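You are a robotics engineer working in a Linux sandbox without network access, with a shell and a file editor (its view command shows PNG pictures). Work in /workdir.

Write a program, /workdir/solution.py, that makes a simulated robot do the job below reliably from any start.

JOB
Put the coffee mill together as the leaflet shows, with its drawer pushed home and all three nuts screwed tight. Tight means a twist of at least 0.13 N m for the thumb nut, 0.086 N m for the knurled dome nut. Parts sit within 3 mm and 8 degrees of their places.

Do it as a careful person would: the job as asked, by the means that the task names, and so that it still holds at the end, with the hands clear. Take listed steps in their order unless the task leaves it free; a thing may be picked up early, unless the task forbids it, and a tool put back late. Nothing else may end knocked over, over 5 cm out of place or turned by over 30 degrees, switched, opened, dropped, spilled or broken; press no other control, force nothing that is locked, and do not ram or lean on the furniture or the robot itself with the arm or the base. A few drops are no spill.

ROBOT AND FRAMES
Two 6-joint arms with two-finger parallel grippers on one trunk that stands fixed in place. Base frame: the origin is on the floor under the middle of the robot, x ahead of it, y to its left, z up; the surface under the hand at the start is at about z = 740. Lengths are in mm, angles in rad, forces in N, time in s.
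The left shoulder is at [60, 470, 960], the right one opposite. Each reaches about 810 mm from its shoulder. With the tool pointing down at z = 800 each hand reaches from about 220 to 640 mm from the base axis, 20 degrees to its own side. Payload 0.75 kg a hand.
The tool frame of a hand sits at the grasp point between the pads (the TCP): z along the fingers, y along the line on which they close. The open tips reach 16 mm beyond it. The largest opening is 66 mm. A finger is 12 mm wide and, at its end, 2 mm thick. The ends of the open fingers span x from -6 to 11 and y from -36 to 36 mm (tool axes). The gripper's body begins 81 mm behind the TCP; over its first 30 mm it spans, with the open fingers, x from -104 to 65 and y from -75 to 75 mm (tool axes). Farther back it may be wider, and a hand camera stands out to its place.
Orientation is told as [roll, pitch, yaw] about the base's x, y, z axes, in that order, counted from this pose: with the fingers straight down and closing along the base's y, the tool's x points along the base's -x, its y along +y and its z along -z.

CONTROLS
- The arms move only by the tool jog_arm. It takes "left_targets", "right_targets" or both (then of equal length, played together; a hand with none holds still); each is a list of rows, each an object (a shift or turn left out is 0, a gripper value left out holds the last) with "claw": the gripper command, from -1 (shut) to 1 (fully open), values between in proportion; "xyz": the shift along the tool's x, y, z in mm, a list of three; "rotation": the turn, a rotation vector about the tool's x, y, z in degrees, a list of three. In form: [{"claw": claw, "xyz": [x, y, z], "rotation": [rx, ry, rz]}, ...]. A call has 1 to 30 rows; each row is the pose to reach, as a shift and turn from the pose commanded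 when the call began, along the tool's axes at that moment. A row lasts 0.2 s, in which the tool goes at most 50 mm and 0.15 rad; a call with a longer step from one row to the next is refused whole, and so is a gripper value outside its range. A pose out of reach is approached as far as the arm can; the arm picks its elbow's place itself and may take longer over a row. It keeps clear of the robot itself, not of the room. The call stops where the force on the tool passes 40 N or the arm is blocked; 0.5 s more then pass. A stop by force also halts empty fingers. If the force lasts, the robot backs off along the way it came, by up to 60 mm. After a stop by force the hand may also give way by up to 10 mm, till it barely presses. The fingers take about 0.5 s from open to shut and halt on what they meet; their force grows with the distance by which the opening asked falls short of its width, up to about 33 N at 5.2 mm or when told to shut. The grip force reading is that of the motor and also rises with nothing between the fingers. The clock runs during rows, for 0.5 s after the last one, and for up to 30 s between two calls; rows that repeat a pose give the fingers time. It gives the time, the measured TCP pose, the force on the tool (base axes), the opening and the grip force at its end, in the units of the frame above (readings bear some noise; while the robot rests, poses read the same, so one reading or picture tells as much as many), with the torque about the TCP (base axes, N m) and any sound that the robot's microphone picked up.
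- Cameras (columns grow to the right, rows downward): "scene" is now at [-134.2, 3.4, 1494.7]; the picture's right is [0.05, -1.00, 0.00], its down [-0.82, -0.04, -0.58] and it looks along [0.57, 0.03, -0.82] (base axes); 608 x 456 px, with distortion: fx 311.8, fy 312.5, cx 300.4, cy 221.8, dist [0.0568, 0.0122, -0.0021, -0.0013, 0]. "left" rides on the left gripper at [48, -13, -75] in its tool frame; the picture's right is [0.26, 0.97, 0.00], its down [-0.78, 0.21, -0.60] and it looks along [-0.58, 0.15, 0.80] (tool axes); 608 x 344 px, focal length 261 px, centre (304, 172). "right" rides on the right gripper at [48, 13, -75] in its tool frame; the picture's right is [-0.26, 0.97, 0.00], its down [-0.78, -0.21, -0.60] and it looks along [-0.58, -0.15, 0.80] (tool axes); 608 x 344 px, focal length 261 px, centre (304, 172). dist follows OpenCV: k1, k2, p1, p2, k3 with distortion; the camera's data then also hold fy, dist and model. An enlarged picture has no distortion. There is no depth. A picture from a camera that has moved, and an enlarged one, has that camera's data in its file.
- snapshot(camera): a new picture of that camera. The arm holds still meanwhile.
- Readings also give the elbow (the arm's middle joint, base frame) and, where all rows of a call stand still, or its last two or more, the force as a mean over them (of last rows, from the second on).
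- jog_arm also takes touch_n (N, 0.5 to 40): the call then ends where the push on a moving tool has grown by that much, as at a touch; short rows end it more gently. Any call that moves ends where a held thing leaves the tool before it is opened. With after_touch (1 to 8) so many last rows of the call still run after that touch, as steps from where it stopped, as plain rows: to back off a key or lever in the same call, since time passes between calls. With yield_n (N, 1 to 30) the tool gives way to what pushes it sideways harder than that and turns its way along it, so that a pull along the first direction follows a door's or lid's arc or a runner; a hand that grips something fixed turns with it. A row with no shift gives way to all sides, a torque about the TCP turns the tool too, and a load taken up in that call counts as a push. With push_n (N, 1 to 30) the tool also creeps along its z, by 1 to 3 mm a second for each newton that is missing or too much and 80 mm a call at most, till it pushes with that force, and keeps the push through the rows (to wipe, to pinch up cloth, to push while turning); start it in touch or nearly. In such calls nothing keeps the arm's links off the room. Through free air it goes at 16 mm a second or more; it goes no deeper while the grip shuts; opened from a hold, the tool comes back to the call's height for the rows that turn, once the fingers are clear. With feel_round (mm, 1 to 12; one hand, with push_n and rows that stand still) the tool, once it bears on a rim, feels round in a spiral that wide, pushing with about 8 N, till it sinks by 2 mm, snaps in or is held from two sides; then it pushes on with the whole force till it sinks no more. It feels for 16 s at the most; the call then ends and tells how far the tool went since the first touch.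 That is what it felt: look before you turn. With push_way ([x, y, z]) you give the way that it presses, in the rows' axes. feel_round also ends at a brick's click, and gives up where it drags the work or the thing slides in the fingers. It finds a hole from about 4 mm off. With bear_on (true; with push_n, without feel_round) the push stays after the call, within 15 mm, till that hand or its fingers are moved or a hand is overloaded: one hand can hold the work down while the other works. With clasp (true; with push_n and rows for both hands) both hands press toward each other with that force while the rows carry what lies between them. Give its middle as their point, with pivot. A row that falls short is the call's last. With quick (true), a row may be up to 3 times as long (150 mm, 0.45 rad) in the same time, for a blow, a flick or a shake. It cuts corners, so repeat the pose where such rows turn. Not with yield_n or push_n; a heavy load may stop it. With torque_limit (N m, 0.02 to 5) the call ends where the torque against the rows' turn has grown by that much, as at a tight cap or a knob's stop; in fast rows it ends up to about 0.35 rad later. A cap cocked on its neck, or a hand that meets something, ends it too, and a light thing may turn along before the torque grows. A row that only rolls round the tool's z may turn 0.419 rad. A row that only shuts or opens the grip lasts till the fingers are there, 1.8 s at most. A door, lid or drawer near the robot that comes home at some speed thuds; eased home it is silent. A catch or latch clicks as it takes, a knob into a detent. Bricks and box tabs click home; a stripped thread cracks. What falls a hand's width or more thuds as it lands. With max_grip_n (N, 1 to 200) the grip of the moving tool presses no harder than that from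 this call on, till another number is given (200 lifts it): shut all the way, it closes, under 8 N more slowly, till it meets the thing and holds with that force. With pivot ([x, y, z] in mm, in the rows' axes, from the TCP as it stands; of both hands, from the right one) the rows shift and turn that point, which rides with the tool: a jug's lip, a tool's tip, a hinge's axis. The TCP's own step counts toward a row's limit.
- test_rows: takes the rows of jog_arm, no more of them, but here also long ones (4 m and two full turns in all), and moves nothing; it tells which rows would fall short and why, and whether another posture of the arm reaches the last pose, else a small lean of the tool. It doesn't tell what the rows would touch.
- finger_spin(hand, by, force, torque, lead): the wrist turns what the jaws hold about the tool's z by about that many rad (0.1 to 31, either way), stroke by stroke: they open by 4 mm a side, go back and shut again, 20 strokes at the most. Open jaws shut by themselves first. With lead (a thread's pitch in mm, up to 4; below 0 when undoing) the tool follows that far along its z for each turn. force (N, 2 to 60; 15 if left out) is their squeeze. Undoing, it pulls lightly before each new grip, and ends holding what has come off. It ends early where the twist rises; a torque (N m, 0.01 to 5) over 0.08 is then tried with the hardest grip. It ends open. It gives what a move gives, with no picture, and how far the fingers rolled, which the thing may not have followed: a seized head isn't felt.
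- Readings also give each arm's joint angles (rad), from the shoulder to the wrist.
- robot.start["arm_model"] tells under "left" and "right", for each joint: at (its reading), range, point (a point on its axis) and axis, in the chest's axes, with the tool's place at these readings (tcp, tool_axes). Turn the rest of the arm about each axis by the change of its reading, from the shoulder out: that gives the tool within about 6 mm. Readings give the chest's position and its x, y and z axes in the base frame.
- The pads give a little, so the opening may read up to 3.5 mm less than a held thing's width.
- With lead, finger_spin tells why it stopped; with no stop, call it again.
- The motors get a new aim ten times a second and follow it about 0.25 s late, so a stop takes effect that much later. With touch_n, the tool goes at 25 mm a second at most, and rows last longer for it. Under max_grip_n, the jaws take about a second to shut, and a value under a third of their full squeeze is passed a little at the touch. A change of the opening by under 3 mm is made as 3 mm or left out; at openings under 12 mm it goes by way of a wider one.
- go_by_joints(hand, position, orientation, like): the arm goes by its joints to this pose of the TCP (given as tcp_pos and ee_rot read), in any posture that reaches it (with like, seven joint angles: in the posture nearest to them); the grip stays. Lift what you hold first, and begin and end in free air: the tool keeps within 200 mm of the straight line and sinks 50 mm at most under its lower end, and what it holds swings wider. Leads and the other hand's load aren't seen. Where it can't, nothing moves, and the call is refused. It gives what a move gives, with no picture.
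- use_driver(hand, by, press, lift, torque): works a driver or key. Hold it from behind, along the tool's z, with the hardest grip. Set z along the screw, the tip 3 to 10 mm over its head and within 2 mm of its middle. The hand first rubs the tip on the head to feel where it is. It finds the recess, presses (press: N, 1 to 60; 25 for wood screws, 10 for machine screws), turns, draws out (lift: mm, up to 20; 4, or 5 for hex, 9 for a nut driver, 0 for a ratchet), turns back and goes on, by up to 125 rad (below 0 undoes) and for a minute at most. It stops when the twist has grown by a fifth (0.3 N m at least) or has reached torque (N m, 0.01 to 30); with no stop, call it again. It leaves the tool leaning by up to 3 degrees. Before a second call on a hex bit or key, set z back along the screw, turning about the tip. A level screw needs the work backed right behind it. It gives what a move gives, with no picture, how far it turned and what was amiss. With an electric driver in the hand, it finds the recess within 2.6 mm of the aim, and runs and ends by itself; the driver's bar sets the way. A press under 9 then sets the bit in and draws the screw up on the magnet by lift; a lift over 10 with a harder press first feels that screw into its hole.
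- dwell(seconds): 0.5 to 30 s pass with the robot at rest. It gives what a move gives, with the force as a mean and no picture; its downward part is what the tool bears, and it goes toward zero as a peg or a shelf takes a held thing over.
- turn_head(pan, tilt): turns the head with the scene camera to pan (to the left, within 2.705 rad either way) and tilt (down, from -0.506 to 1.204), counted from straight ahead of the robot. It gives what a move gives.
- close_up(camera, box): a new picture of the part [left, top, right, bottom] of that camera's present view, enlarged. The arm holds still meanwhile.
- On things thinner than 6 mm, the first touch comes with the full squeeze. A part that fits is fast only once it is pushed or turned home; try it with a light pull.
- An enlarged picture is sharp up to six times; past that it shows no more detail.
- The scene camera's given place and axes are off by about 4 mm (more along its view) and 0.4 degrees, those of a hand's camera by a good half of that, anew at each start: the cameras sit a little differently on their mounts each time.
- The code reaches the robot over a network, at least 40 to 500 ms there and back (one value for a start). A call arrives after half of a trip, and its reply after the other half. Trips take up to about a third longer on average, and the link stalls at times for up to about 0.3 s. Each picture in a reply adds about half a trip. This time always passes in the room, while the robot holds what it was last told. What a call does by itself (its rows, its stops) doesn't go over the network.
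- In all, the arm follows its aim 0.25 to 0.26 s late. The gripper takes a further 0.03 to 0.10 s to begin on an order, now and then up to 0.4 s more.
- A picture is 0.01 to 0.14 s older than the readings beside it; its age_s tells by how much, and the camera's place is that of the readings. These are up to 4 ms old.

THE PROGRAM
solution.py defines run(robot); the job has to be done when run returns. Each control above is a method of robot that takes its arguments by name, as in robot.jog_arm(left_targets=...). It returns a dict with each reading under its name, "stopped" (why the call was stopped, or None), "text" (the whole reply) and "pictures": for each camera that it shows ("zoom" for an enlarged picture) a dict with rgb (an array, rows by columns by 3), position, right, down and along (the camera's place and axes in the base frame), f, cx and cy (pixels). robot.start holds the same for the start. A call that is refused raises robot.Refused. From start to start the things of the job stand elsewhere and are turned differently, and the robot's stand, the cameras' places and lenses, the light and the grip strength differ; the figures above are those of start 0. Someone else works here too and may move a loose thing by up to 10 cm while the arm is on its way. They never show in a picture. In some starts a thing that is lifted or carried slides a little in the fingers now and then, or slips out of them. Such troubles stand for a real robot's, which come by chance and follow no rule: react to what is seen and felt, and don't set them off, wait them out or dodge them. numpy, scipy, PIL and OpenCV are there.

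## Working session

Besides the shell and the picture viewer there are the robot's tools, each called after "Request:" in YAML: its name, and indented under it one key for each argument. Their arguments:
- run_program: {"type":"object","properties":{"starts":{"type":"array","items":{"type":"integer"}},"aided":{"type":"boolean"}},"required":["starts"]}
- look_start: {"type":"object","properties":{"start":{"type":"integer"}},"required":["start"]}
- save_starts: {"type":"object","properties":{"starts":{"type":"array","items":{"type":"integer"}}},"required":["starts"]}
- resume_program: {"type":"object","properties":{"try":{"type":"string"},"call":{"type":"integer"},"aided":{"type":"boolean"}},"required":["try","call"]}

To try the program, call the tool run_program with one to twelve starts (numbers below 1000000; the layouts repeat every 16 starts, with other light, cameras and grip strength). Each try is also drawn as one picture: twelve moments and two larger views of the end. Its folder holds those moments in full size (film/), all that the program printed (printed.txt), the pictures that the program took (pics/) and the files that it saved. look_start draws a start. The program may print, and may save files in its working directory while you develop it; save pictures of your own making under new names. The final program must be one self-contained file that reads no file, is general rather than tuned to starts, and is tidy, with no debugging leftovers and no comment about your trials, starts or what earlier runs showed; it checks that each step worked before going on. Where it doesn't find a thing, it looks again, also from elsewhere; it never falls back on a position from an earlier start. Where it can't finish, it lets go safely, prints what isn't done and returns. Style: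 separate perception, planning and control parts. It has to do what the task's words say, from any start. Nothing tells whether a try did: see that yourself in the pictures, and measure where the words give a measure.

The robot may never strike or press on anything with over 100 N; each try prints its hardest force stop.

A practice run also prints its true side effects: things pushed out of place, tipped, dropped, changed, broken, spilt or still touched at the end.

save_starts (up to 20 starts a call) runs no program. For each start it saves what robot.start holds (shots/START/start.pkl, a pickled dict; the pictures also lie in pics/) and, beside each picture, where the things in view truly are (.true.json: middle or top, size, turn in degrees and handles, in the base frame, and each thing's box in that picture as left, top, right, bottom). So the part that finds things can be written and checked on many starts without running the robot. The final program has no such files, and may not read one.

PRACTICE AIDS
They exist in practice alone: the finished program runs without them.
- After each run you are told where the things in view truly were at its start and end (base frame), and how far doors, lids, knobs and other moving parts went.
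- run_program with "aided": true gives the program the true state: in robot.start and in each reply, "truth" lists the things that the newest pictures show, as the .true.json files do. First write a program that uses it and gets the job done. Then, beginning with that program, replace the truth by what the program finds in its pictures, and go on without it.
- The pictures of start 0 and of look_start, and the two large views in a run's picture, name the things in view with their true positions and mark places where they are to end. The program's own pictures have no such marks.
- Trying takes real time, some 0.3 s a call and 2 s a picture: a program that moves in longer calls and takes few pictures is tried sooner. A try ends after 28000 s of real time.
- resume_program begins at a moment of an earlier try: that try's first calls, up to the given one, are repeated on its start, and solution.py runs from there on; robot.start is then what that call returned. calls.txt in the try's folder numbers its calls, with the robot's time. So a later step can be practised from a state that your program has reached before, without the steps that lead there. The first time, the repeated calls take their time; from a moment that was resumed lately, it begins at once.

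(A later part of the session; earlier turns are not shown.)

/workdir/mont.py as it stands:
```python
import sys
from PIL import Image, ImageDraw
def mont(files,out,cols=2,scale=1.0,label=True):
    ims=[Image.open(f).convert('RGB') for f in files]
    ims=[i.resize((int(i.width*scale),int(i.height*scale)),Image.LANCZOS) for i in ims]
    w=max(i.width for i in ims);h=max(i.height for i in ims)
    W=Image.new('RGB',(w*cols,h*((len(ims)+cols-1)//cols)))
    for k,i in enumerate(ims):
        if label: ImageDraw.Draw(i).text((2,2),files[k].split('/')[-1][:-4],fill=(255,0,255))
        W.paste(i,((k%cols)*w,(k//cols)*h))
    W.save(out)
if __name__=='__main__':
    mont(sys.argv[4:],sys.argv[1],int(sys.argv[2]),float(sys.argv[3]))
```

```bash
cd /workdir && awk '/DONE push the drawer/,/DONE put in the ring/' runs/042_start37/log.txt | cut -c1-200 | head -150
```

```text
DONE push the drawer home t=126
== SAVED t03 call 76
  [25] box 0.69 n338 [ 9.5 -6.9  1.4  0.1 -0.2  0.5]
  [26] box 0.60 n296 [-0.3 -0.4  0.5 -0.1  0.1  0. ]
  [27] ring 0.49 n118 [-3.6 -3.9 -1.1  1.2 -0.5  0. ]
PROBE absent ring [ 3.67  3.83 -1.09 -1.21  0.52  0.04] 0.49
PICK ring left 25 6.3
  [28] ring 0.82 n286 [-6.6  4.1 -2.   0.7  1.8 -1.1]
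  [29] ring 0.82 n348 [ 2.2 -1.8  0.5 -0.2 -0.5 -0. ]
  opening 43.6 [ 0.17 -0.45 -1.09 -0.06 -0.17 -0.15] 27.2
  [30] ring 0.80 n320 [-0.1 -0.2  0.1 -0.  -0.1  0. ]
  held [-0.35 -0.11 -0.99  0.   -0.08 -0.2 ] 43.6
  [31] ring 0.72 n183 [ 0.   1.  -4.6  3.  -0.1  0.1]
  [32] box 0.45 n169 [-1.6 -1.2  0.4  0.3 -0.4 -0.2]
  feed 19.3 [ 2.9 17.2] [  7.8 -13.7  -4.8]
  [33] ring 0.74 n293 [ 0.  -0.  -0.  -0.  -0.   0.1]
  [34] box 0.46 n108 [-0.6 -0.6  0.3  0.  -0.   0.2]
  feed 14.5 [ 2.2 15.2] [  8.2 -12.4  -4. ]
  feed 13.8 [ 0.8 15.2] [  8.4 -12.2  -3.7]
  feed 12.7 [ 0.2 12.8] [-1.5  4.1  5.2]
  feed 10.3 [ 0.5 12.8] [-0.8  3.5  7.1]
  BLOCKED ring 11.3
  feed 17.9 [ 1.8 22.7] [ 0.3 -0.4 -5.6]
  [35] ring 0.75 n293 [ 0.  0. -0. -0. -0.  0.]
  [36] box 0.44 n127 [ 1.  -0.1 -0.2 -0.   0.2 -0.2]
  feed 20.5 [ 0.5 17.3] [-8.2 11.4 -0.1]
  feed 14.8 [ 0.2 13.8] [-5.4  7.6 -0.3]
  feed 11.3 [ 1.5 13.1] [ 1.8 -2.2  2.8]
  feed 13.1 [ 2.  12.7] [-2.1  2.3  2.2]
  feed 12.7 [ 1.7 12.7] [-2.4  2.7  1.4]
  feed 12.7 [ 1.4 12.8] [ 0.  -3.6  2.6]
  feed 12.8 [ 1.3 12.8] [ 1.8 -4.   2.7]
  feed 10.3 [ 1.2 12.7] [ 5.3 -8.9  4.8]
  feed 10.2 [ 1.2 12.7] [ 5.6 -8.6  3.9]
  feed 10.2 [ 1.2 12.6] [ 2.9 -3.3  5.3]
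  feed 10.1 [ 1.1 12.6] [ 3.8 -4.3  7.9]
  BLOCKED ring 11.3
  feed 17.6 [ 0.4 19.8] [  8.5 -13.1  -4.9]
  [37] ring 0.76 n294 [ 0.  0.  0. -0. -0.  0.]
  [38] box 0.48 n121 [ 0.1 -2.2  0.   0.  -0.4  0.2]
  feed 17.3 [ 2.4 19.2] [  7.2 -11.5  -3.2]
  feed 16.7 [ 2.9 13.1] [-1.7  3.9  1.4]
  feed 13.1 [ 1.  12.6] [-2.7  4.9  3.3]
  feed 12.6 [ 0.9 12.6] [-1.7  6.6  4.4]
  feed 12.6 [ 1.1 12.7] [ 0.2 -0.9  3.3]
  feed 12.7 [ 1.1 12.7] [-1.8 -0.1  2. ]
  feed 12.7 [ 0.4 13. ] [-4.5  6.2  1.5]
  feed 10.5 [ 0.4 12.9] [-1.   0.5  4.9]
  feed 10.4 [ 0.4 12.9] [-4.1  4.7  5.1]
  feed 10.4 [ 1.  12.9] [-3.9  6.9  8.1]
  feed 12.9 [ 1.1 12.9] [0.  0.5 8.2]
  BLOCKED ring 11.3
  feed 18.4 [ 0.6 19.8] [  7.1 -11.4  -3.9]
  [39] ring 0.75 n294 [-0.  -0.  -0.  -0.   0.1 -0. ]
  [40] box 0.41 n131 [-0.2  0.6  0.2  0.   0.2 -0.1]
  feed 17.2 [ 1.3 18.3] [  7.9 -12.9  -4.7]
  feed 15.8 [ 0.5 16.3] [ 5.1 -6.8 -4.5]
  feed 13.8 [ 1.4 14.4] [  5.5 -11.3  -3.8]
  feed 13.8 [ 1.2 13.4] [  7.4 -12.3  -3.6]
  feed 13.4 [ 1.  13.7] [  7.7 -12.1  -3.4]
  feed 13.7 [ 0.6 13.8] [ 2.4 -6.2 -4.6]
  feed 11.3 [ 1.4 12.7] [-7.1 12.4  1.1]
  feed 12.7 [ 1.4 12.7] [-6.5 10.8  1. ]
  feed 12.7 [ 1.3 12.6] [-6.   8.8  0.9]
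  feed 10.1 [ 0.9 12.5] [-4.9  7.2  4.3]
  feed 10.0 [ 2.2 12.5] [ 0.1 -2.6  6.5]
  feed 12.5 [ 1.9 12.5] [-3.2  2.7  4.1]
  feed 12.5 [ 1.2 12.6] [-2.8  3.5  4. ]
  feed 10.1 [ 1.1 12.5] [ 2.9 -3.7  6. ]
  feed 10.0 [ 1.2 12.5] [ 3.6 -6.9  8.8]
  BLOCKED ring 11.3
  feed 19.3 [ 2.3 22.7] [  6.5 -10.8  -4.7]
  [41] ring 0.76 n294 [ 0.  -0.   0.  -0.1 -0.  -0.1]
  [42] box 0.44 n129 [ 0.1 -0.3 -0.1  0.  -0.2  0.1]
  feed 20.3 [ 0.5 19.9] [  7.1 -11.3  -3. ]
  feed 17.4 [ 1.2 18.3] [ 6.1 -8.4 -3.4]
  feed 15.8 [ 1.6 13.5] [-0.2  0.2  2.6]
  feed 13.5 [ 0.1 12.8] [-6.8 12.4  1.7]
  feed 10.3 [ 2.3 12.5] [ 2.9 -5.6  3.8]
  feed 12.5 [ 2.8 12.5] [ 5.  -7.6  6.1]
  feed 12.5 [ 2.6 12.5] [ 2.1 -4.   3.3]
  feed 12.5 [ 1.2 12.6] [ 0.  -2.2  4.1]
  feed 10.1 [ 1.2 12.6] [ 5.6 -7.4  6.7]
  feed 12.6 [ 1.2 12.6] [ 5.3 -7.2  7.6]
  BLOCKED ring 11.3
  feed 15.8 [ 2.1 18.9] [-0.7  0.4 -6.5]
  [43] ring 0.75 n294 [-0. -0. -0. -0.  0.  0.]
  [44] box 0.43 n137 [-0.   0.5 -0.3  0.1 -0.1  0. ]
  feed 16.6 [ 1.2 19.5] [  6.6 -11.9  -3.4]
  feed 17.0 [ 0.6 17.3] [  6.1 -12.1  -3.2]
  feed 14.8 [ 0.4 16.4] [  6.5 -12.3  -3.3]
  feed 13.9 [ 0.8 12.6] [-2.9  5.6  2.3]
  feed 10.1 [ 0.8 12.6] [-4.5  9.8  5. ]
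  feed 10.1 [ 0.6 12.6] [-4.6 10.2  7.7]
  BLOCKED ring 11.3
  feed 19.3 [ 0.3 19.9] [-0.4  0.1 -6.6]
  [45] ring 0.77 n294 [-0.  0.  0.  0.  0.  0.]
  [46] box 0.45 n124 [-0.   0.3  0.2 -0.   0.  -0.1]
  feed 17.3 [ 2.3 19.8] [  6.6 -12.3  -4. ]
  feed 17.3 [ 1.7 16.1] [ 0.2 -2.5 -4.4]
  feed 13.8 [ 2.6 14.6] [ 1.2 -1.2  3.5]
  feed 13.8 [ 0.6 12.6] [-2.   1.4  2.3]
  feed 10.1 [ 0.7 12.5] [-5.1  8.6  2.2]
  feed 10.0 [ 1.  12.5] [-1.1  4.3  6.7]
  feed 12.5 [ 1.  12.8] [-2.4  9.   5.1]
  feed 12.8 [ 1.  12.8] [0.9 2.6 6.3]
  feed 12.8 [ 0.1 12.9] [-4.4  9.   3.5]
  BLOCKED ring 11.3
  feed 17.9 [ 0.8 20.1] [ 0.5 -1.7 -5.7]
  [47] ring 0.76 n294 [ 0. -0.  0. -0. -0. -0.]
  [48] box 0.43 n127 [-0.3 -0.3 -0.3  0.   0.1 -0.1]
  feed 17.8 [ 1.8 20.8] [  4.6 -10.5  -3.6]
  feed 18.3 [ 1.5 16.1] [  7.5 -14.   -3.9]
  feed 13.8 [ 0.2 13. ] [-7.3 13.1  0.1]
  feed 10.5 [ 0.9 13. ] [-6.9 11.   1.8]
  feed 10.5 [ 3.  12.9] [-0.9 -3.   5.3]
  feed 12.9 [ 1.5 12.9] [-3.5  7.   2.6]
  feed 12.9 [ 1.4 12.9] [ 0.6 -1.7  3. ]
  feed 10.4 [ 1.4 12.9] [ 2.  -1.6  5.5]
  feed 12.9 [ 1.2 13. ] [ 0.9 -1.7  4.8]
  feed 10.5 [ 1.3 12.9] [ 3.4 -6.8  7.3]
  feed 12.9 [ 1.2 12.9] [ 6.8 -7.9  7.5]
  BLOCKED ring 11.3
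  feed 18.4 [ 0.4 21.2] [-0.7  1.9 -7.3]
  [49] ring 0.77 n294 [-0. -0.  0. -0.  0. -0.]
  [50] box 0.43 n129 [ 0.3  0.5  0.3 -0.   0.3 -0.1]
  feed 18.4 [ 1.7 21.2] [  7.3 -12.9  -4.3]
  feed 18.7 [ 1.7 18.1] [ 1.  -2.8 -4.4]
  feed 15.6 [ 0.5 14. ] [-2.   0.9  1.6]
  feed 11.5 [ 0.5 12.6] [-5.1  7.9  4.1]
  feed 10.1 [ 0.9 12.5] [-6.   9.9  6.6]
  feed 12.5 [ 1.1 12.4] [-1.9  3.   7.3]
  BLOCKED ring 11.3
  feed 18.9 [ 1.4 21.6] [ 1.5 -1.4 -5.7]
  [51] ring 0.76 n295 [ 0. -0. -0. -0. -0. -0.]
  [52] box 0.44 n132 [-0.1 -0.6 -0.3  0.  -0.2  0.2]
  feed 19.4 [ 2.1 21.5] [  8.4 -13.9  -4. ]
  feed 19.0 [ 0.4 17.9] [  8.3 -14.6  -3.7]
  feed 15.4 [ 1.1 14.8] [-1.7  3.5  0.8]
  feed 13.8 [ 0.9 13.2] [-7.9 11.7  0.2]
  feed 13.2 [ 0.3 13.1] [-2.9  7.9  1.2]
  feed 10.6 [ 2.2 13. ] [ 4.  -3.5  3.3]
  feed 13.0 [ 2.3 13. ] [ 4.  -6.5  2.9]
  feed 13.0 [ 1.6 13.1] [-2.3  4.2  3.4]
  feed 13.1 [ 1.6 13.1] [ 3.8 -3.7  3. ]
  feed 13.1 [ 1.5 13.1] [ 3.7 -3.6  3.2]
  feed 13.1 [ 0.6 13. ] [-0.9  4.1  2.9]
  feed 10.5 [ 0.5 13. ] [-1.6  2.   3.9]
  feed 10.5 [ 0.5 12.9] [ 4.7 -6.3  9. ]
  BLOCKED ring 11.3
```

```bash
cd /workdir && awk '/DONE push the drawer/,/DONE put in the ring/' runs/042_start37/log.txt | cut -c1-260 | tail -n +150 | head -70; python3 mont.py pics/m.png 2 1 runs/042_start37/fits/0{33,34,35,36}.png
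```

```text
  BLOCKED ring 11.3
Could not put in the ring burr: the ring does not go in.
  TROUBLE call 220 box [319, -58, 791] y-179.0 t0; drawer [318, -29, 769] y-179.0 t0; burr [319, -70, 856] y-179.0 t0; spindle [615, 230, 804] y-90.0 t0; hopper [622, -267, 775] y92.0 t7; crank [501, -297, 758] y144.0 t0; thumb [443, -150, 758] y40.0 t0; dome 
== SAVED trouble220 call 220
  [53] box 0.68 n413 [ 0.7  9.7  3.5  0.  -0.3  0.2]
  [54] ring 0.73 n184 [ 0.  -0.1  0.1 -0.3 -0.2  0.1]
  [55] box 0.69 n186 [-0.8 -0.1  1.1 -0.3 -0.  -0.3]
  feed 19.3 [ 0.6 17.8] [ 0.6 -2.1  1.9]
  [56] ring 0.74 n294 [-0.1  0.   0.1 -0.1  0.1 -0.2]
  [57] box 0.66 n137 [-0.1  0.3 -0.3  0.   0.  -0.1]
  feed 15.7 [ 1.7 11.7] [-1.9  8.5  0.6]
  feed 12.0 [ 1.5 11.6] [-3.4 10.4 -0.4]
  feed 12.0 [ 0.9 11.5] [-2.6  3.7  0.3]
  feed 12.0 [ 1.  11.3] [-3.1  7.1  0.2]
  feed 12.0 [ 1.  11.7] [-0.9  4.8  0.7]
  feed 12.0 [ 0.9 11.6] [-0.7  3.4  1.6]
  feed 12.0 [ 1.  11.6] [-1.9  5.   1.1]
  feed 12.0 [ 0.7 10.5] [-1.4  5.1  1.3]
  feed 8.0 [ 0.9 10. ] [ 1.  -1.8  2. ]
  feed 7.5 [1.  6.8] [ 2.3 -3.6  1.5]
  [58] ring 0.75 n228 [-0.1  0.1  0.   0.2  0.4 -0. ]
  [59] box 0.82 n74 [ 0.2 -0.3 -0.  -0.  -0.   0. ]
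  seen [0.2 0.7] [-3.4  5.4  6.5]
  [60] box 0.78 n158 [ 0.3 -0.   0.1  0.  -0.   0.1]
  [61] ring 0.67 n110 [ 0.5 -0.2  0.6 -0.2 -0.2  0.4]
  CHECK ring [-0.48  0.17  0.55  0.16  0.18  0.38] 0.67
  [62] box 0.61 n330 [ 3.7 -5.6 -0.1  0.  -0.1 -0.2]
  [63] box 0.60 n266 [-2.4 -4.  -0.5 -0.4  0.2  0.2]
  [64] ring 0.57 n140 [ 0.3 -0.   1.3  0.1 -0.6 -0.2]
PROBE present ring [-0.33  0.02  1.3  -0.06  0.61 -0.2 ] 0.57
DONE put in the ring burr t=376
```

View /workdir/pics/m.png

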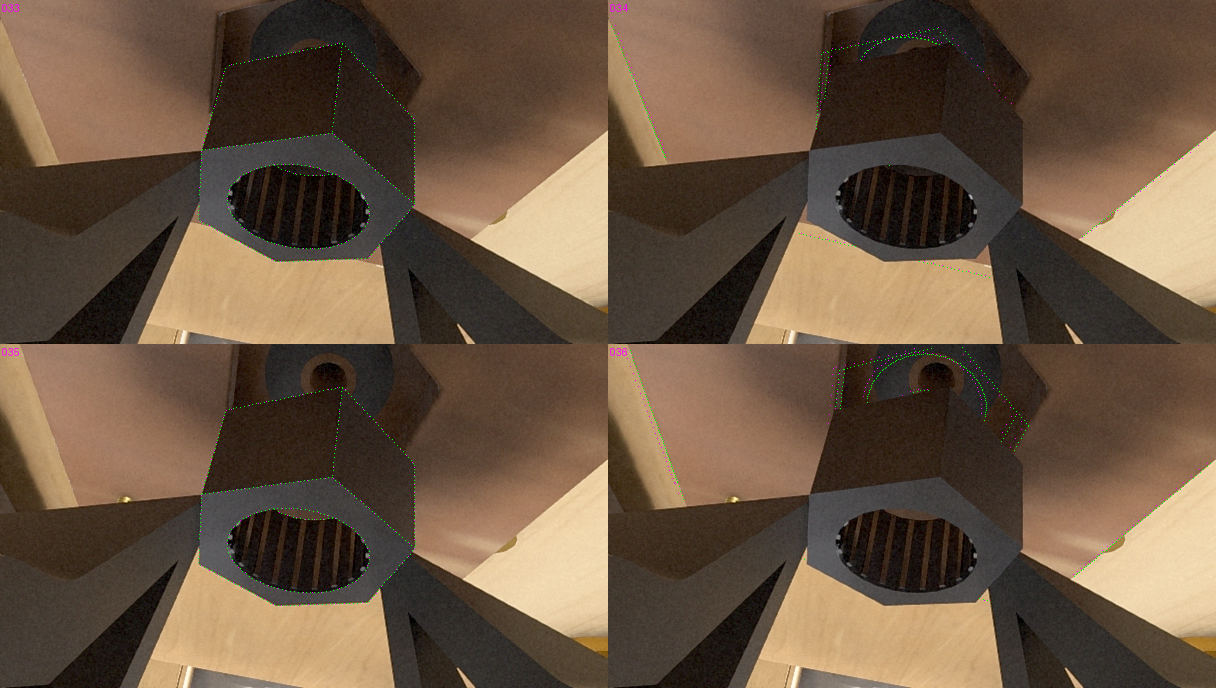

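```bash
cd /workdir && python3 mont.py pics/m.png 2 1 runs/042_start37/fits/0{25,31,32,53}.png; cat src/c_fit.py
```

```text
# =============================================================================
# Perception: fitting the shapes to the edges in pictures.
# =============================================================================


class View:
    """A picture without distortion, with its camera's pose."""

    def __init__(self, picture):
        self.rgb = np.asarray(picture["rgb"])
        self.size = np.array(self.rgb.shape[1::-1])
        self.focal = float(picture["f"])
        self.centre = np.array([picture["cx"], picture["cy"]], float) - 0.5
        axes = np.stack([picture["right"], picture["down"], picture["along"]], 1)
        self.pose = pose_of(Rotation.from_matrix(axes).as_matrix(), picture["position"])
        self.screens = []
        self._slopes = {}

    @property
    def eye(self):
        return self.pose[:3, 3]

    @cached_property
    def edge_map(self):
        return EdgeMap(self)

    def project(self, points):
        local = apply(inverse(self.pose), points)
        return self.centre + self.focal * local[..., :2] / np.maximum(local[..., 2:], 1.0)

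    def rays(self, pixels):
        flat = (np.asarray(pixels, float) - self.centre) / self.focal
        return unit(np.concatenate([flat, np.ones_like(flat[..., :1])], -1) @ self.pose[:3, :3].T)

    def on_level(self, pixels, z):
        rays = self.rays(pixels)
        return self.eye + rays * (z - self.eye[2]) / rays[..., 2:]

    def holds(self, pixels, border=2):
        return np.all((pixels >= border) & (pixels <= self.size - 1 - border), axis=-1)

    def slopes(self, blur):
        """The relative change of each colour per pixel, to the right and downwards."""
        if blur not in self._slopes:
            light = cv2.GaussianBlur(np.log(self.rgb.astype(np.float32) + 25.0), (0, 0), blur)
            self._slopes[blur] = [cv2.Scharr(light, -1, *way) * (blur / 13.0) for way in ((1, 0), (0, 1))]
        return self._slopes[blur]

    def halved(self):
        right, down, along, position = self.pose[:3].T
        return View({"rgb": cv2.pyrDown(self.rgb), "f": self.focal / 2, "cx": self.centre[0] / 2 + 0.5, "cy": self.centre[1] / 2 + 0.5,
                     "right": right, "down": down, "along": along, "position": position})

    def forget(self):
        """Frees what has been worked out from the picture."""
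        self._slopes = {}
        self.__dict__.pop("edge_map", None)

    def hidden(self, points, bodies):
        hidden = np.zeros(len(points), bool)
        for mesh, pose in bodies:
            back, rest = inverse(pose), np.flatnonzero(~hidden)
            hidden[rest] = mesh.hides(apply(back, self.eye), apply(back, points[rest]))
        return hidden


class Outline:
    """Evenly spaced points on the lines that some bodies show in a view."""

    def __init__(self, view, bodies, screens=(), spacing=5.0, most=700):
        ends, owners, numbers = [], [], []
        for k, (mesh, pose) in enumerate(bodies):
            edges = mesh.outline(apply(inverse(pose), view.eye))
            ends.append(apply(pose, mesh.corners[mesh.edges[edges]]))
            owners.append(np.full(len(edges), k))
            numbers.append(edges)
        ends, owners, numbers = np.concatenate(ends), np.concatenate(owners), np.concatenate(numbers)
        ahead = ((ends - view.eye) @ view.pose[:3, 2]).min(1) > 5.0
        spans = np.linalg.norm(np.diff(view.project(ends), axis=1)[:, 0], axis=1)
        total = np.r_[0.0, np.cumsum(np.minimum(spans, 2000.0) * ahead)]
        marks = np.arange(spacing / 2, total[-1], max(spacing, total[-1] / (4 * most)))
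        edge = np.searchsorted(total, marks, side="right") - 1
        share = (marks - total[edge]) / (total[edge + 1] - total[edge])
        ways = ends[edge, 1] - ends[edge, 0]
        points = ends[edge, 0] + ways * share[:, None]
        keep = np.flatnonzero(view.holds(view.project(points), 3))
        keep = keep[::1 + len(keep) // (2 * most)]
        keep = keep[~view.hidden(points[keep], [*view.screens, *screens, *bodies])]
        self.view, self.points = view, points[keep]
        self.owners, self.edges, self.shares = owners[edge[keep]], numbers[edge[keep]], share[keep]
        self.pixels = view.project(self.points)
        along = unit(view.project(self.points + unit(ways[keep]) * 0.1) - self.pixels)
        self.normals = along[:, ::-1] * [1.0, -1.0]

    def __len__(self):
        return len(self.points)

    def contrast(self, reach, blur):
        """How strong an edge along the line is at each pixel's step across it."""
        steps = np.arange(-reach, reach + 1)
        spots = (self.pixels[:, None] + self.normals[:, None] * steps[:, None]).astype(np.float32)
        side = (self.normals[:, None, ::-1] * [1.5, -1.5]).astype(np.float32)
        dx, dy = (sum(cv2.remap(slope, spots + k * side, None, cv2.INTER_LINEAR) for k in (-1, 0, 1)) / 3
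                  for slope in self.view.slopes(blur))
        nx, ny = self.normals.T[:, :, None, None]
        return np.linalg.norm(dx * nx + dy * ny, axis=2), np.linalg.norm(dy * nx - dx * ny, axis=2)

    def edges_near(self, reach, blur=1.0, count=4):
        """For each point the offsets and weights of the strongest edges within reach."""
        across, along = self.contrast(reach + 1, blur)
        before, here, after = across[:, :-2], across[:, 1:-1], across[:, 2:]
        clear = np.maximum(here - 1.5 * along[:, 1:-1] - EDGE_FLOOR, 0.0) * ((here > before) & (here >= after))
        fine = 0.5 * (before - after) / np.minimum(before - 2 * here + after, -1e-9)
        best = np.argsort(-clear, axis=1)[:, :count]
        clear = np.take_along_axis(clear, best, 1)
        return best - reach + np.clip(np.take_along_axis(fine, best, 1), -0.5, 0.5), clear / (clear + EDGE_HALF)

    def leverage(self, origin):
        """How far each point moves across its line, in pixels, per step of the bodies."""
        axes = self.view.pose[:3, :3]
        local = (self.points - self.view.eye) @ axes
        depth = local[:, 2:]
        slant = -(self.normals * local[:, :2]).sum(1, keepdims=True) / depth
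        push = (self.view.focal / depth * np.hstack([self.normals, slant])) @ axes.T
        return np.hstack([push, np.cross(self.points - origin, push)])


EDGE_FLOOR = 0.012
EDGE_HALF = 0.06


def doubt(mm, degrees, lever=(0.0, 0.0, 0.0)):
    """The covariance of a pose that may shift, and turn about a point at lever from its origin."""
    spread = np.diag(np.r_[np.ones(3) * mm, np.radians(np.ones(3) * degrees)])
    spread[:3, 3:] = cross_matrix(np.asarray(lever, float)) @ spread[3:, 3:]
    return spread @ spread.T


class Fit:
    """A pose, with the share of its outline that lies on edges and what doubt is left."""

    def __init__(self, pose, score=0.0, count=0, covariance=None):
        self.pose, self.score, self.count, self.covariance = pose, score, count, covariance


def fit_pose(views, shape, start, covariance, prior=None, screens=(), reaches=(12, 8, 5, 3, 3)):
    """Moves a shape, a list of meshes with their poses in it, onto the edges in the views."""
    prior = start if prior is None else prior
    stiffness = np.linalg.inv(covariance)
    pose, score, count, normal = start, 0.0, 0, stiffness
    for reach in reaches:
        bodies = [(mesh, pose @ place) for mesh, place in shape]
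        outlines = [line for line in (Outline(view, bodies, screens) for view in views) if len(line)]
        count = sum(map(len, outlines))
        if count < 12:
            return Fit(pose, 0.0, count, covariance)
        found = [line.edges_near(reach, 1.0 if reach < 10 else 1.6) for line in outlines]
        offsets, strengths = (np.concatenate(part) for part in zip(*found))
        leverage = np.concatenate([line.leverage(pose[:3, 3]) for line in outlines])
        step, strain = np.zeros(6), gap(prior, pose)
        for width in np.geomspace(reach / 1.5, max(0.6, reach / 6), 6):
            misses = offsets - (leverage @ step)[:, None]
            weights = strengths * np.exp(-0.5 * (misses / width) ** 2)
            weights = weights / (weights.sum(1, keepdims=True) + 0.15)
            weights = weights * (0.25 / (width ** 2 + 0.3))
            normal = leverage.T @ (leverage * weights.sum(1, keepdims=True)) + stiffness
            step = np.linalg.solve(normal, leverage.T @ (weights * offsets).sum(1) - stiffness @ strain)
        misses = offsets - (leverage @ step)[:, None]
        score = float((strengths * np.exp(-0.5 * (misses / 1.0) ** 2)).max(1).mean())
        pose = moved(pose, step)
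    return Fit(pose, score, count, np.linalg.inv(normal))


class EdgeMap:
    """A view's edges, sorted by direction and widened, to slide outlines over."""

    DIRECTIONS = 12

    def __init__(self, view, shrink=2):
        self.shrink = shrink
        dx, dy = view.slopes(1.0 if shrink < 3 else 1.6)
        xx, yy, xy = (cv2.GaussianBlur(np.einsum("ijk,ijk->ij", a, b), (0, 0), 1.0) for a, b in ((dx, dx), (dy, dy), (dx, dy)))
        even, odd = xx - yy, 2 * xy
        size = np.hypot(even, odd) + 1e-12
        even, odd, strength = even / size, odd / size, np.maximum(np.sqrt(size) - 1.5 * EDGE_FLOOR, 0.0)
        strength /= strength + EDGE_HALF
        self.layers = np.zeros((self.DIRECTIONS, *strength[::shrink, ::shrink].shape), np.float32)
        for k, (cosine, sine, _) in enumerate(circle(0.5, 0.0, self.DIRECTIONS)):
            layer = strength * cv2.pow(cv2.addWeighted(even, cosine, odd, sine, 0.5), 6)
            layer = cv2.GaussianBlur(cv2.dilate(layer, np.ones((3, 3), np.uint8)), (0, 0), 0.6 * shrink)
            self.layers[k] = layer[::shrink, ::shrink]

    def slide(self, outline, reach):
        """The outline's mean match for every shift within reach pixels, and those shifts."""
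        n = int(np.ceil(reach / self.shrink))
        height, width = self.layers.shape[1:]
        angles = np.arctan2(outline.normals[:, 1], outline.normals[:, 0])
        layers = np.round(angles * self.DIRECTIONS / np.pi).astype(int) % self.DIRECTIONS
        total = np.zeros((2 * n + 1, 2 * n + 1), np.float32)
        for layer, (x, y) in zip(layers, np.round(outline.pixels / self.shrink).astype(int)):
            left, top, right, bottom = max(x - n, 0), max(y - n, 0), min(x + n + 1, width), min(y + n + 1, height)
            total[top - y + n:bottom - y + n, left - x + n:right - x + n] += self.layers[layer, top:bottom, left:right]
        return total / max(len(outline), 1), np.arange(-n, n + 1) * self.shrink

    def best_shifts(self, outline, reach, count=1):
        total, shifts = self.slide(outline, reach)
        rows, columns = np.nonzero(total >= cv2.dilate(total, np.ones((5, 5), np.uint8)))
        order = np.argsort(-total[rows, columns])[:count]
        return [(float(total[rows[k], columns[k]]), np.array([shifts[columns[k]], shifts[rows[k]]])) for k in order]


def fit_near(views, shape, expected, covariance, reach, screens=(), rolls=(-3.0, 0.0, 3.0), scales=(1.0,)):
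    """Fits a shape that may lie up to reach mm beside where it is expected."""
    view, starts = views[0], []
    edges = view.edge_map
    middle = apply(expected @ shape[0][1], shape[0][0].middle)
    ray, pixel = middle - view.eye, view.project(middle)
    pixels = reach * view.focal / max(ray @ view.pose[:3, 2], 30.0)
    for roll in rolls:
        for scale in scales:
            pose = shift(ray * (scale - 1)) @ turn(ray, roll, middle) @ expected
            outline = Outline(view, [(mesh, pose @ place) for mesh, place in shape], screens, 6.0, 250)
            for match, offset in edges.best_shifts(outline, pixels, 2):
                starts.append((match, shift(view.rays(pixel + offset) * length(ray) * scale - ray * scale) @ pose))
    starts.sort(key=lambda start: -start[0])
    fits = [fit_pose(views, shape, pose, covariance, expected, screens) for _, pose in starts[:3]]
    return max(fits, key=lambda fit: fit.score)


def fit_best(view, shape, guesses, covariance, reach, screens=(), least_count=20):
    """Fits a shape that lies within reach mm of one of many guesses."""
    starts = []
    for guess in guesses:
        middle = apply(guess @ shape[0][1], shape[0][0].middle)
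        outline = Outline(view, [(mesh, guess @ place) for mesh, place in shape], screens, 6.0, 150)
        match = view.edge_map.best_shifts(outline, reach * view.focal / length(middle - view.eye))[0][0]
        starts.append((match * min(len(outline) / least_count, 1.0), guess))
    starts.sort(key=lambda start: -start[0])
    fits = [fit_near([view], shape, guess, covariance, reach, screens, (0.0,)) for _, guess in starts[:2]]
    return max(fits, key=lambda fit: fit.score * min(fit.count / least_count, 1.0))
```

View /workdir/pics/m.png

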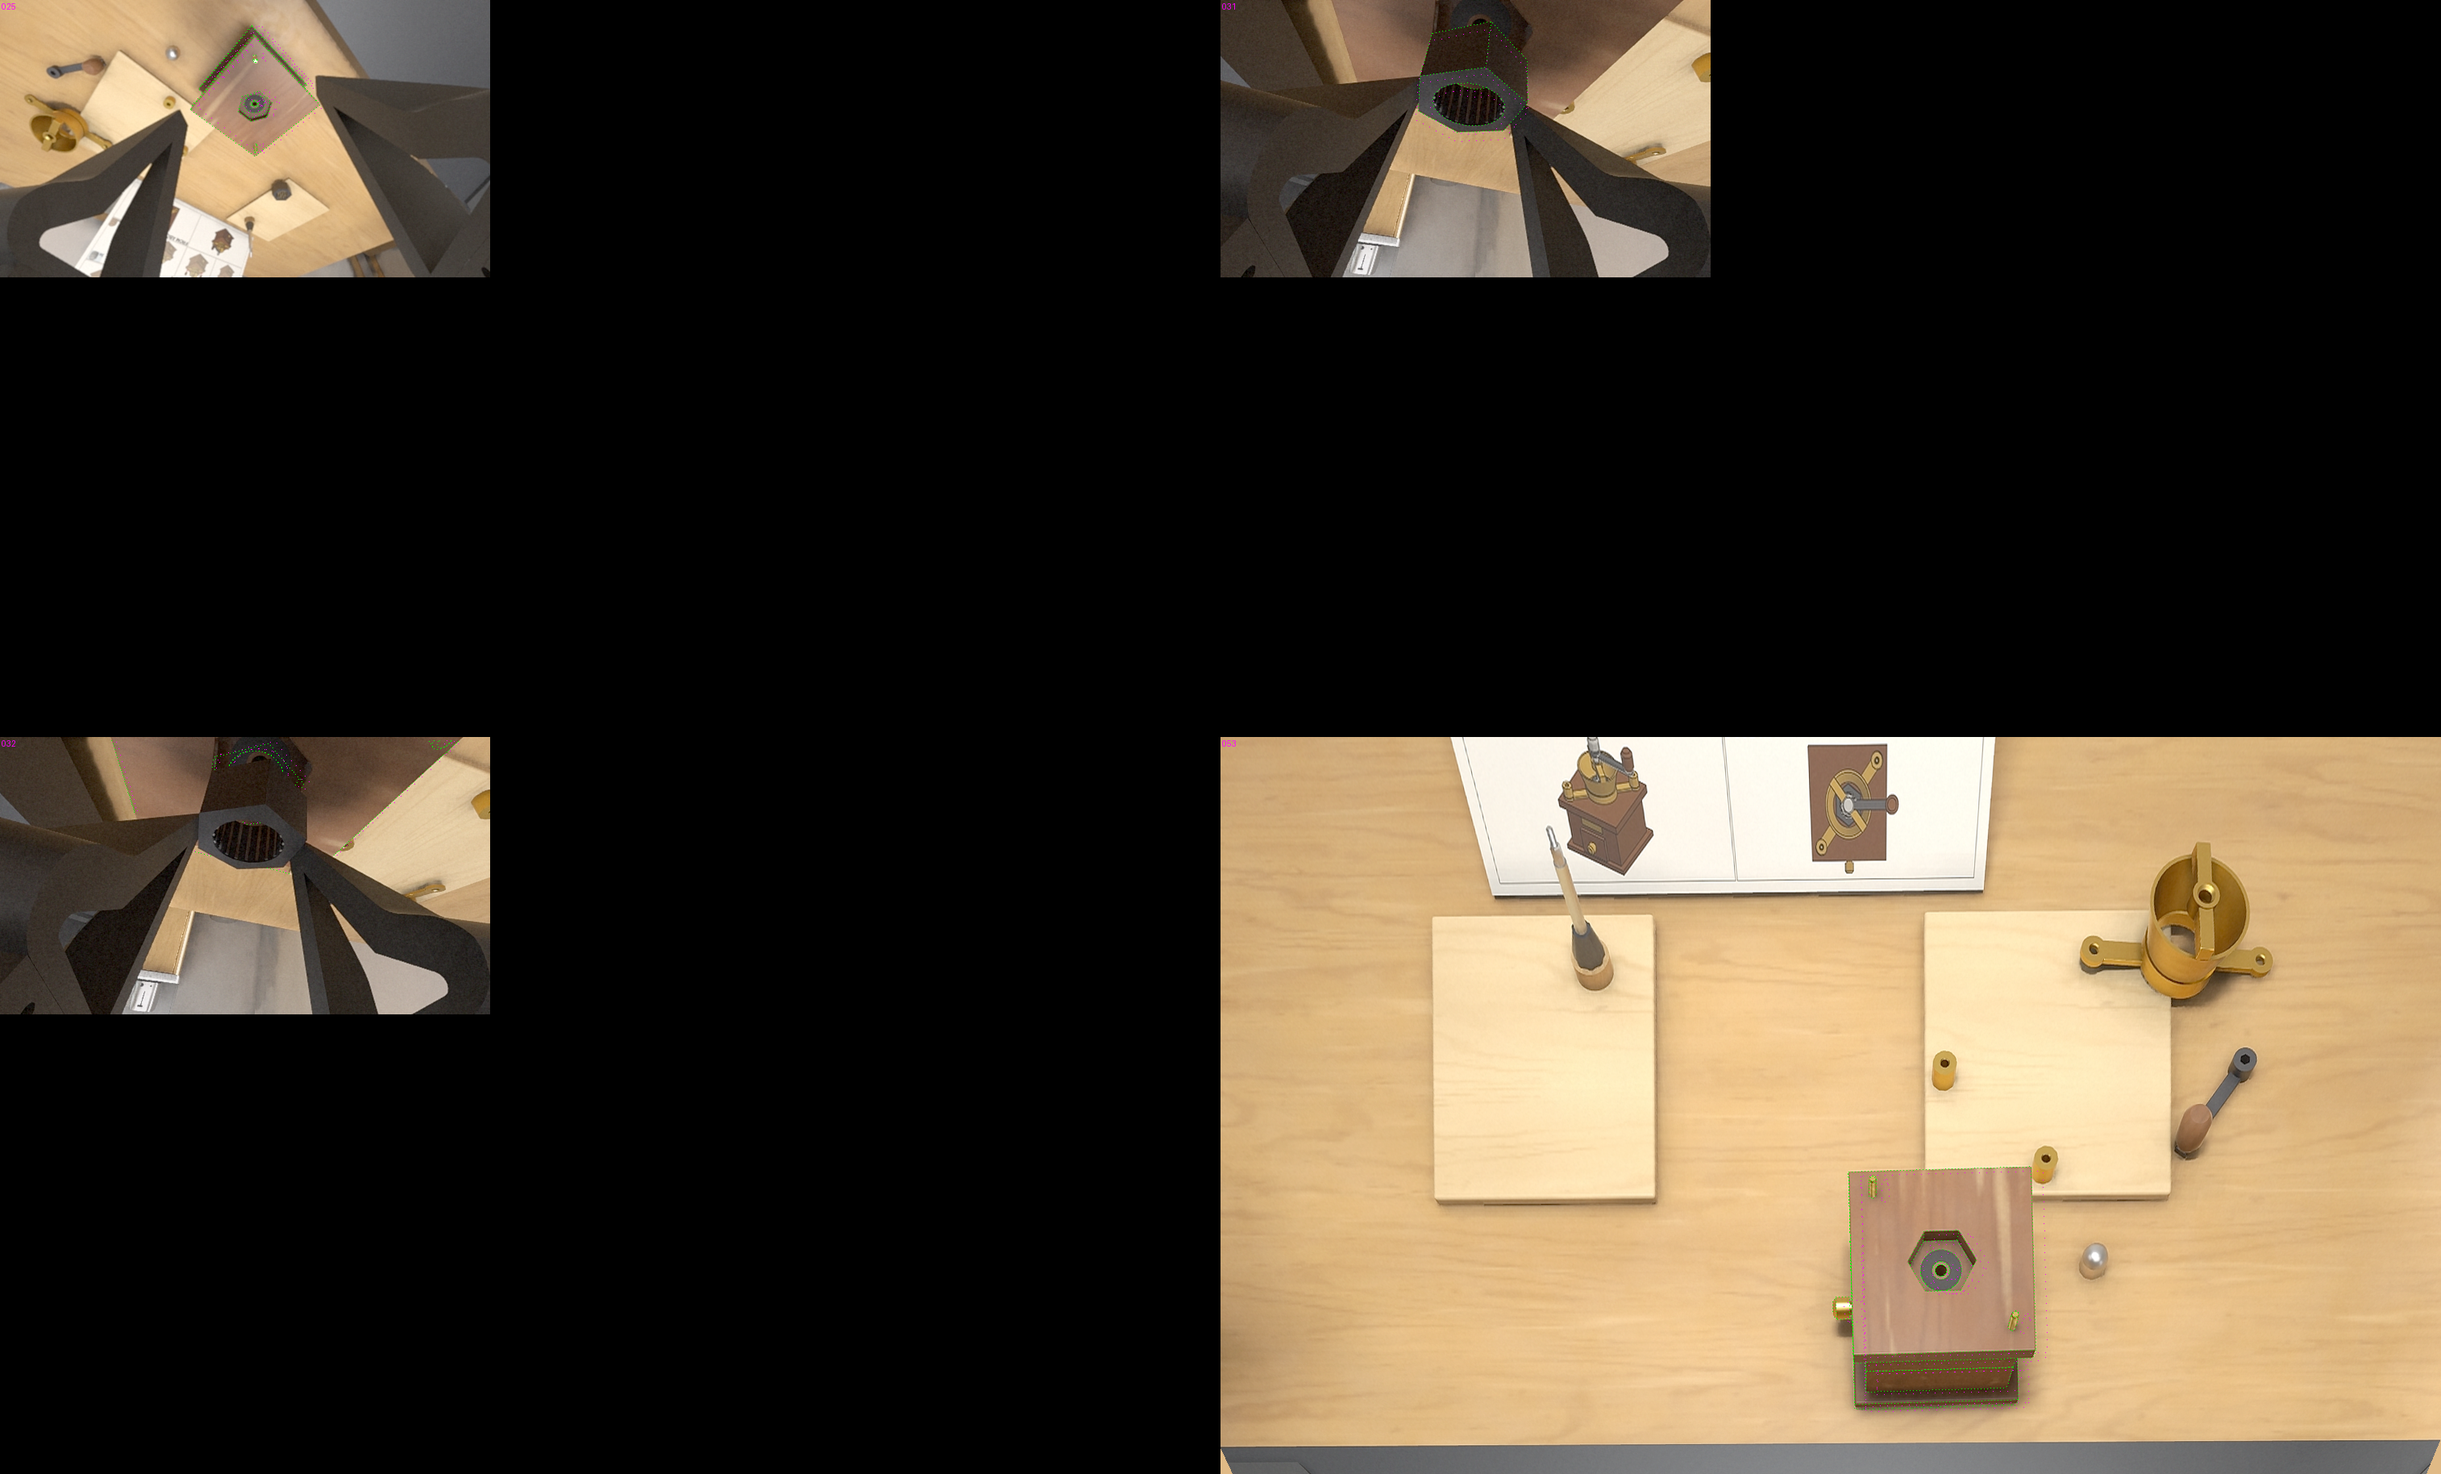

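```bash
cd /workdir && sed -n 204,236p runs/042_start16/log.txt | cut -c1-160; n=$(sed -n 231p runs/042_start16/log.txt | sed 's/.*\[\([0-9]*\)\] thumb.*/\1/'); echo $n; python3 mont.py pics/m.png 2 1 runs/042_start16/fits/$(printf %03d $((n-2))).png runs/042_start16/fits/$(printf %03d $((n-1))).png runs/042_start16/fits/$(printf %03d $n).png runs/042_start34/fits/083.png
```

```text
DONE put on the first thumb nut t=433
== SAVED t07 call 266
  [103] box 0.55 n419 [-1.3 -3.1  0.8  0.1  0.2 -0.1]
  [104] box 0.63 n243 [-0.1 -0.2  0.5  0.1  0.1  0. ]
  [105] thumb nut 0.19 n81 [-1.3 -3.6 -0.9 -1.  -1.  -0. ]
PROBE absent thumb nut [ 1.33  3.54 -0.95  0.97  0.95 -0.02] 0.19
PICK thumb nut right 25 3.9
  [106] thumb nut 0.70 n149 [-10.2  -4.1  -2.1  -0.4  -0.1   0.3]
  [107] thumb nut 0.63 n230 [ 0.7  0.8  0.6  0.  -0.1 -0. ]
  opening 17.7 [-0.47  1.66  0.26  0.3   0.09  0.01] 32.5
  [108] thumb nut 0.67 n155 [-0.4 -0.4 -0.1  0.  -0.1  0. ]
  held [ 0.78  0.02 -0.3  -0.09  0.01  0.12] 17.7
  [109] thumb nut 0.60 n60 [-0.2  0.2 -0.3 -0.1 -0.1 -0. ]
  [110] box 0.54 n209 [ 2.7  0.9  0.1  0.3  0.1 -0.6]
  feed 13.8 [ 0.5 13. ] [-10.7  -9.6  -0.4]
  [111] thumb nut 0.64 n110 [ 0.2 -0.2  0.2 -0.1 -0.1  0. ]
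  [112] box 0.54 n100 [-0.1 -0.2 -0.4 -0.1  0.  -0.1]
  feed 11.2 [ 1.9 12.5] [-3.3 -3.3  1.9]
  feed 10.0 [ 0.9 10.2] [1.4 1.6 2.4]
  feed 8.3 [0.6 7.9] [0.7 0.9 2.7]
DROP over place thumb nut 5.8
Could not put on the second thumb nut: it has slipped.
  TROUBLE call 291 box [308, -79, 791] y-179.0 t0; drawer [307, -50, 769] y-180.0 t0; burr [308, -80, 827] y-179.0 t0; spindle [308, -80, 855] y-177.0 t0; hoppe
== SAVED trouble291 call 291
  [113] box 0.61 n397 [-4.2  2.9 10.9  0.4 -0.5  0.8]
  [114] box 0.51 n422 [ 4.9 -1.   0.9  0.1  0.  -0.3]
  [115] box 0.61 n249 [ 0.5 -0.5  0.9  0.  -0.4 -0.1]
  [116] thumb nut 0.32 n82 [ 1.7 -2.9 -0.6  1.1 -0.1 -0. ]
  CHECK thumb nut [-1.69  2.88 -0.64 -1.14  0.06 -0.03] 0.32
Could not put on the second thumb nut: the thumb nut is not seen in its place.
  TROUBLE call 302 box [308, -79, 791] y-179.0 t0; drawer [307, -50, 769] y-180.0 t0; burr [308, -80, 827] y-179.0 t0; spindle [308, -80, 855] y-177.0 t0; hoppe
== SAVED trouble302 call 302
  [117] box 0.63 n407 [-2.6  2.4 11.4  0.5 -0.5  0.3]
116
```

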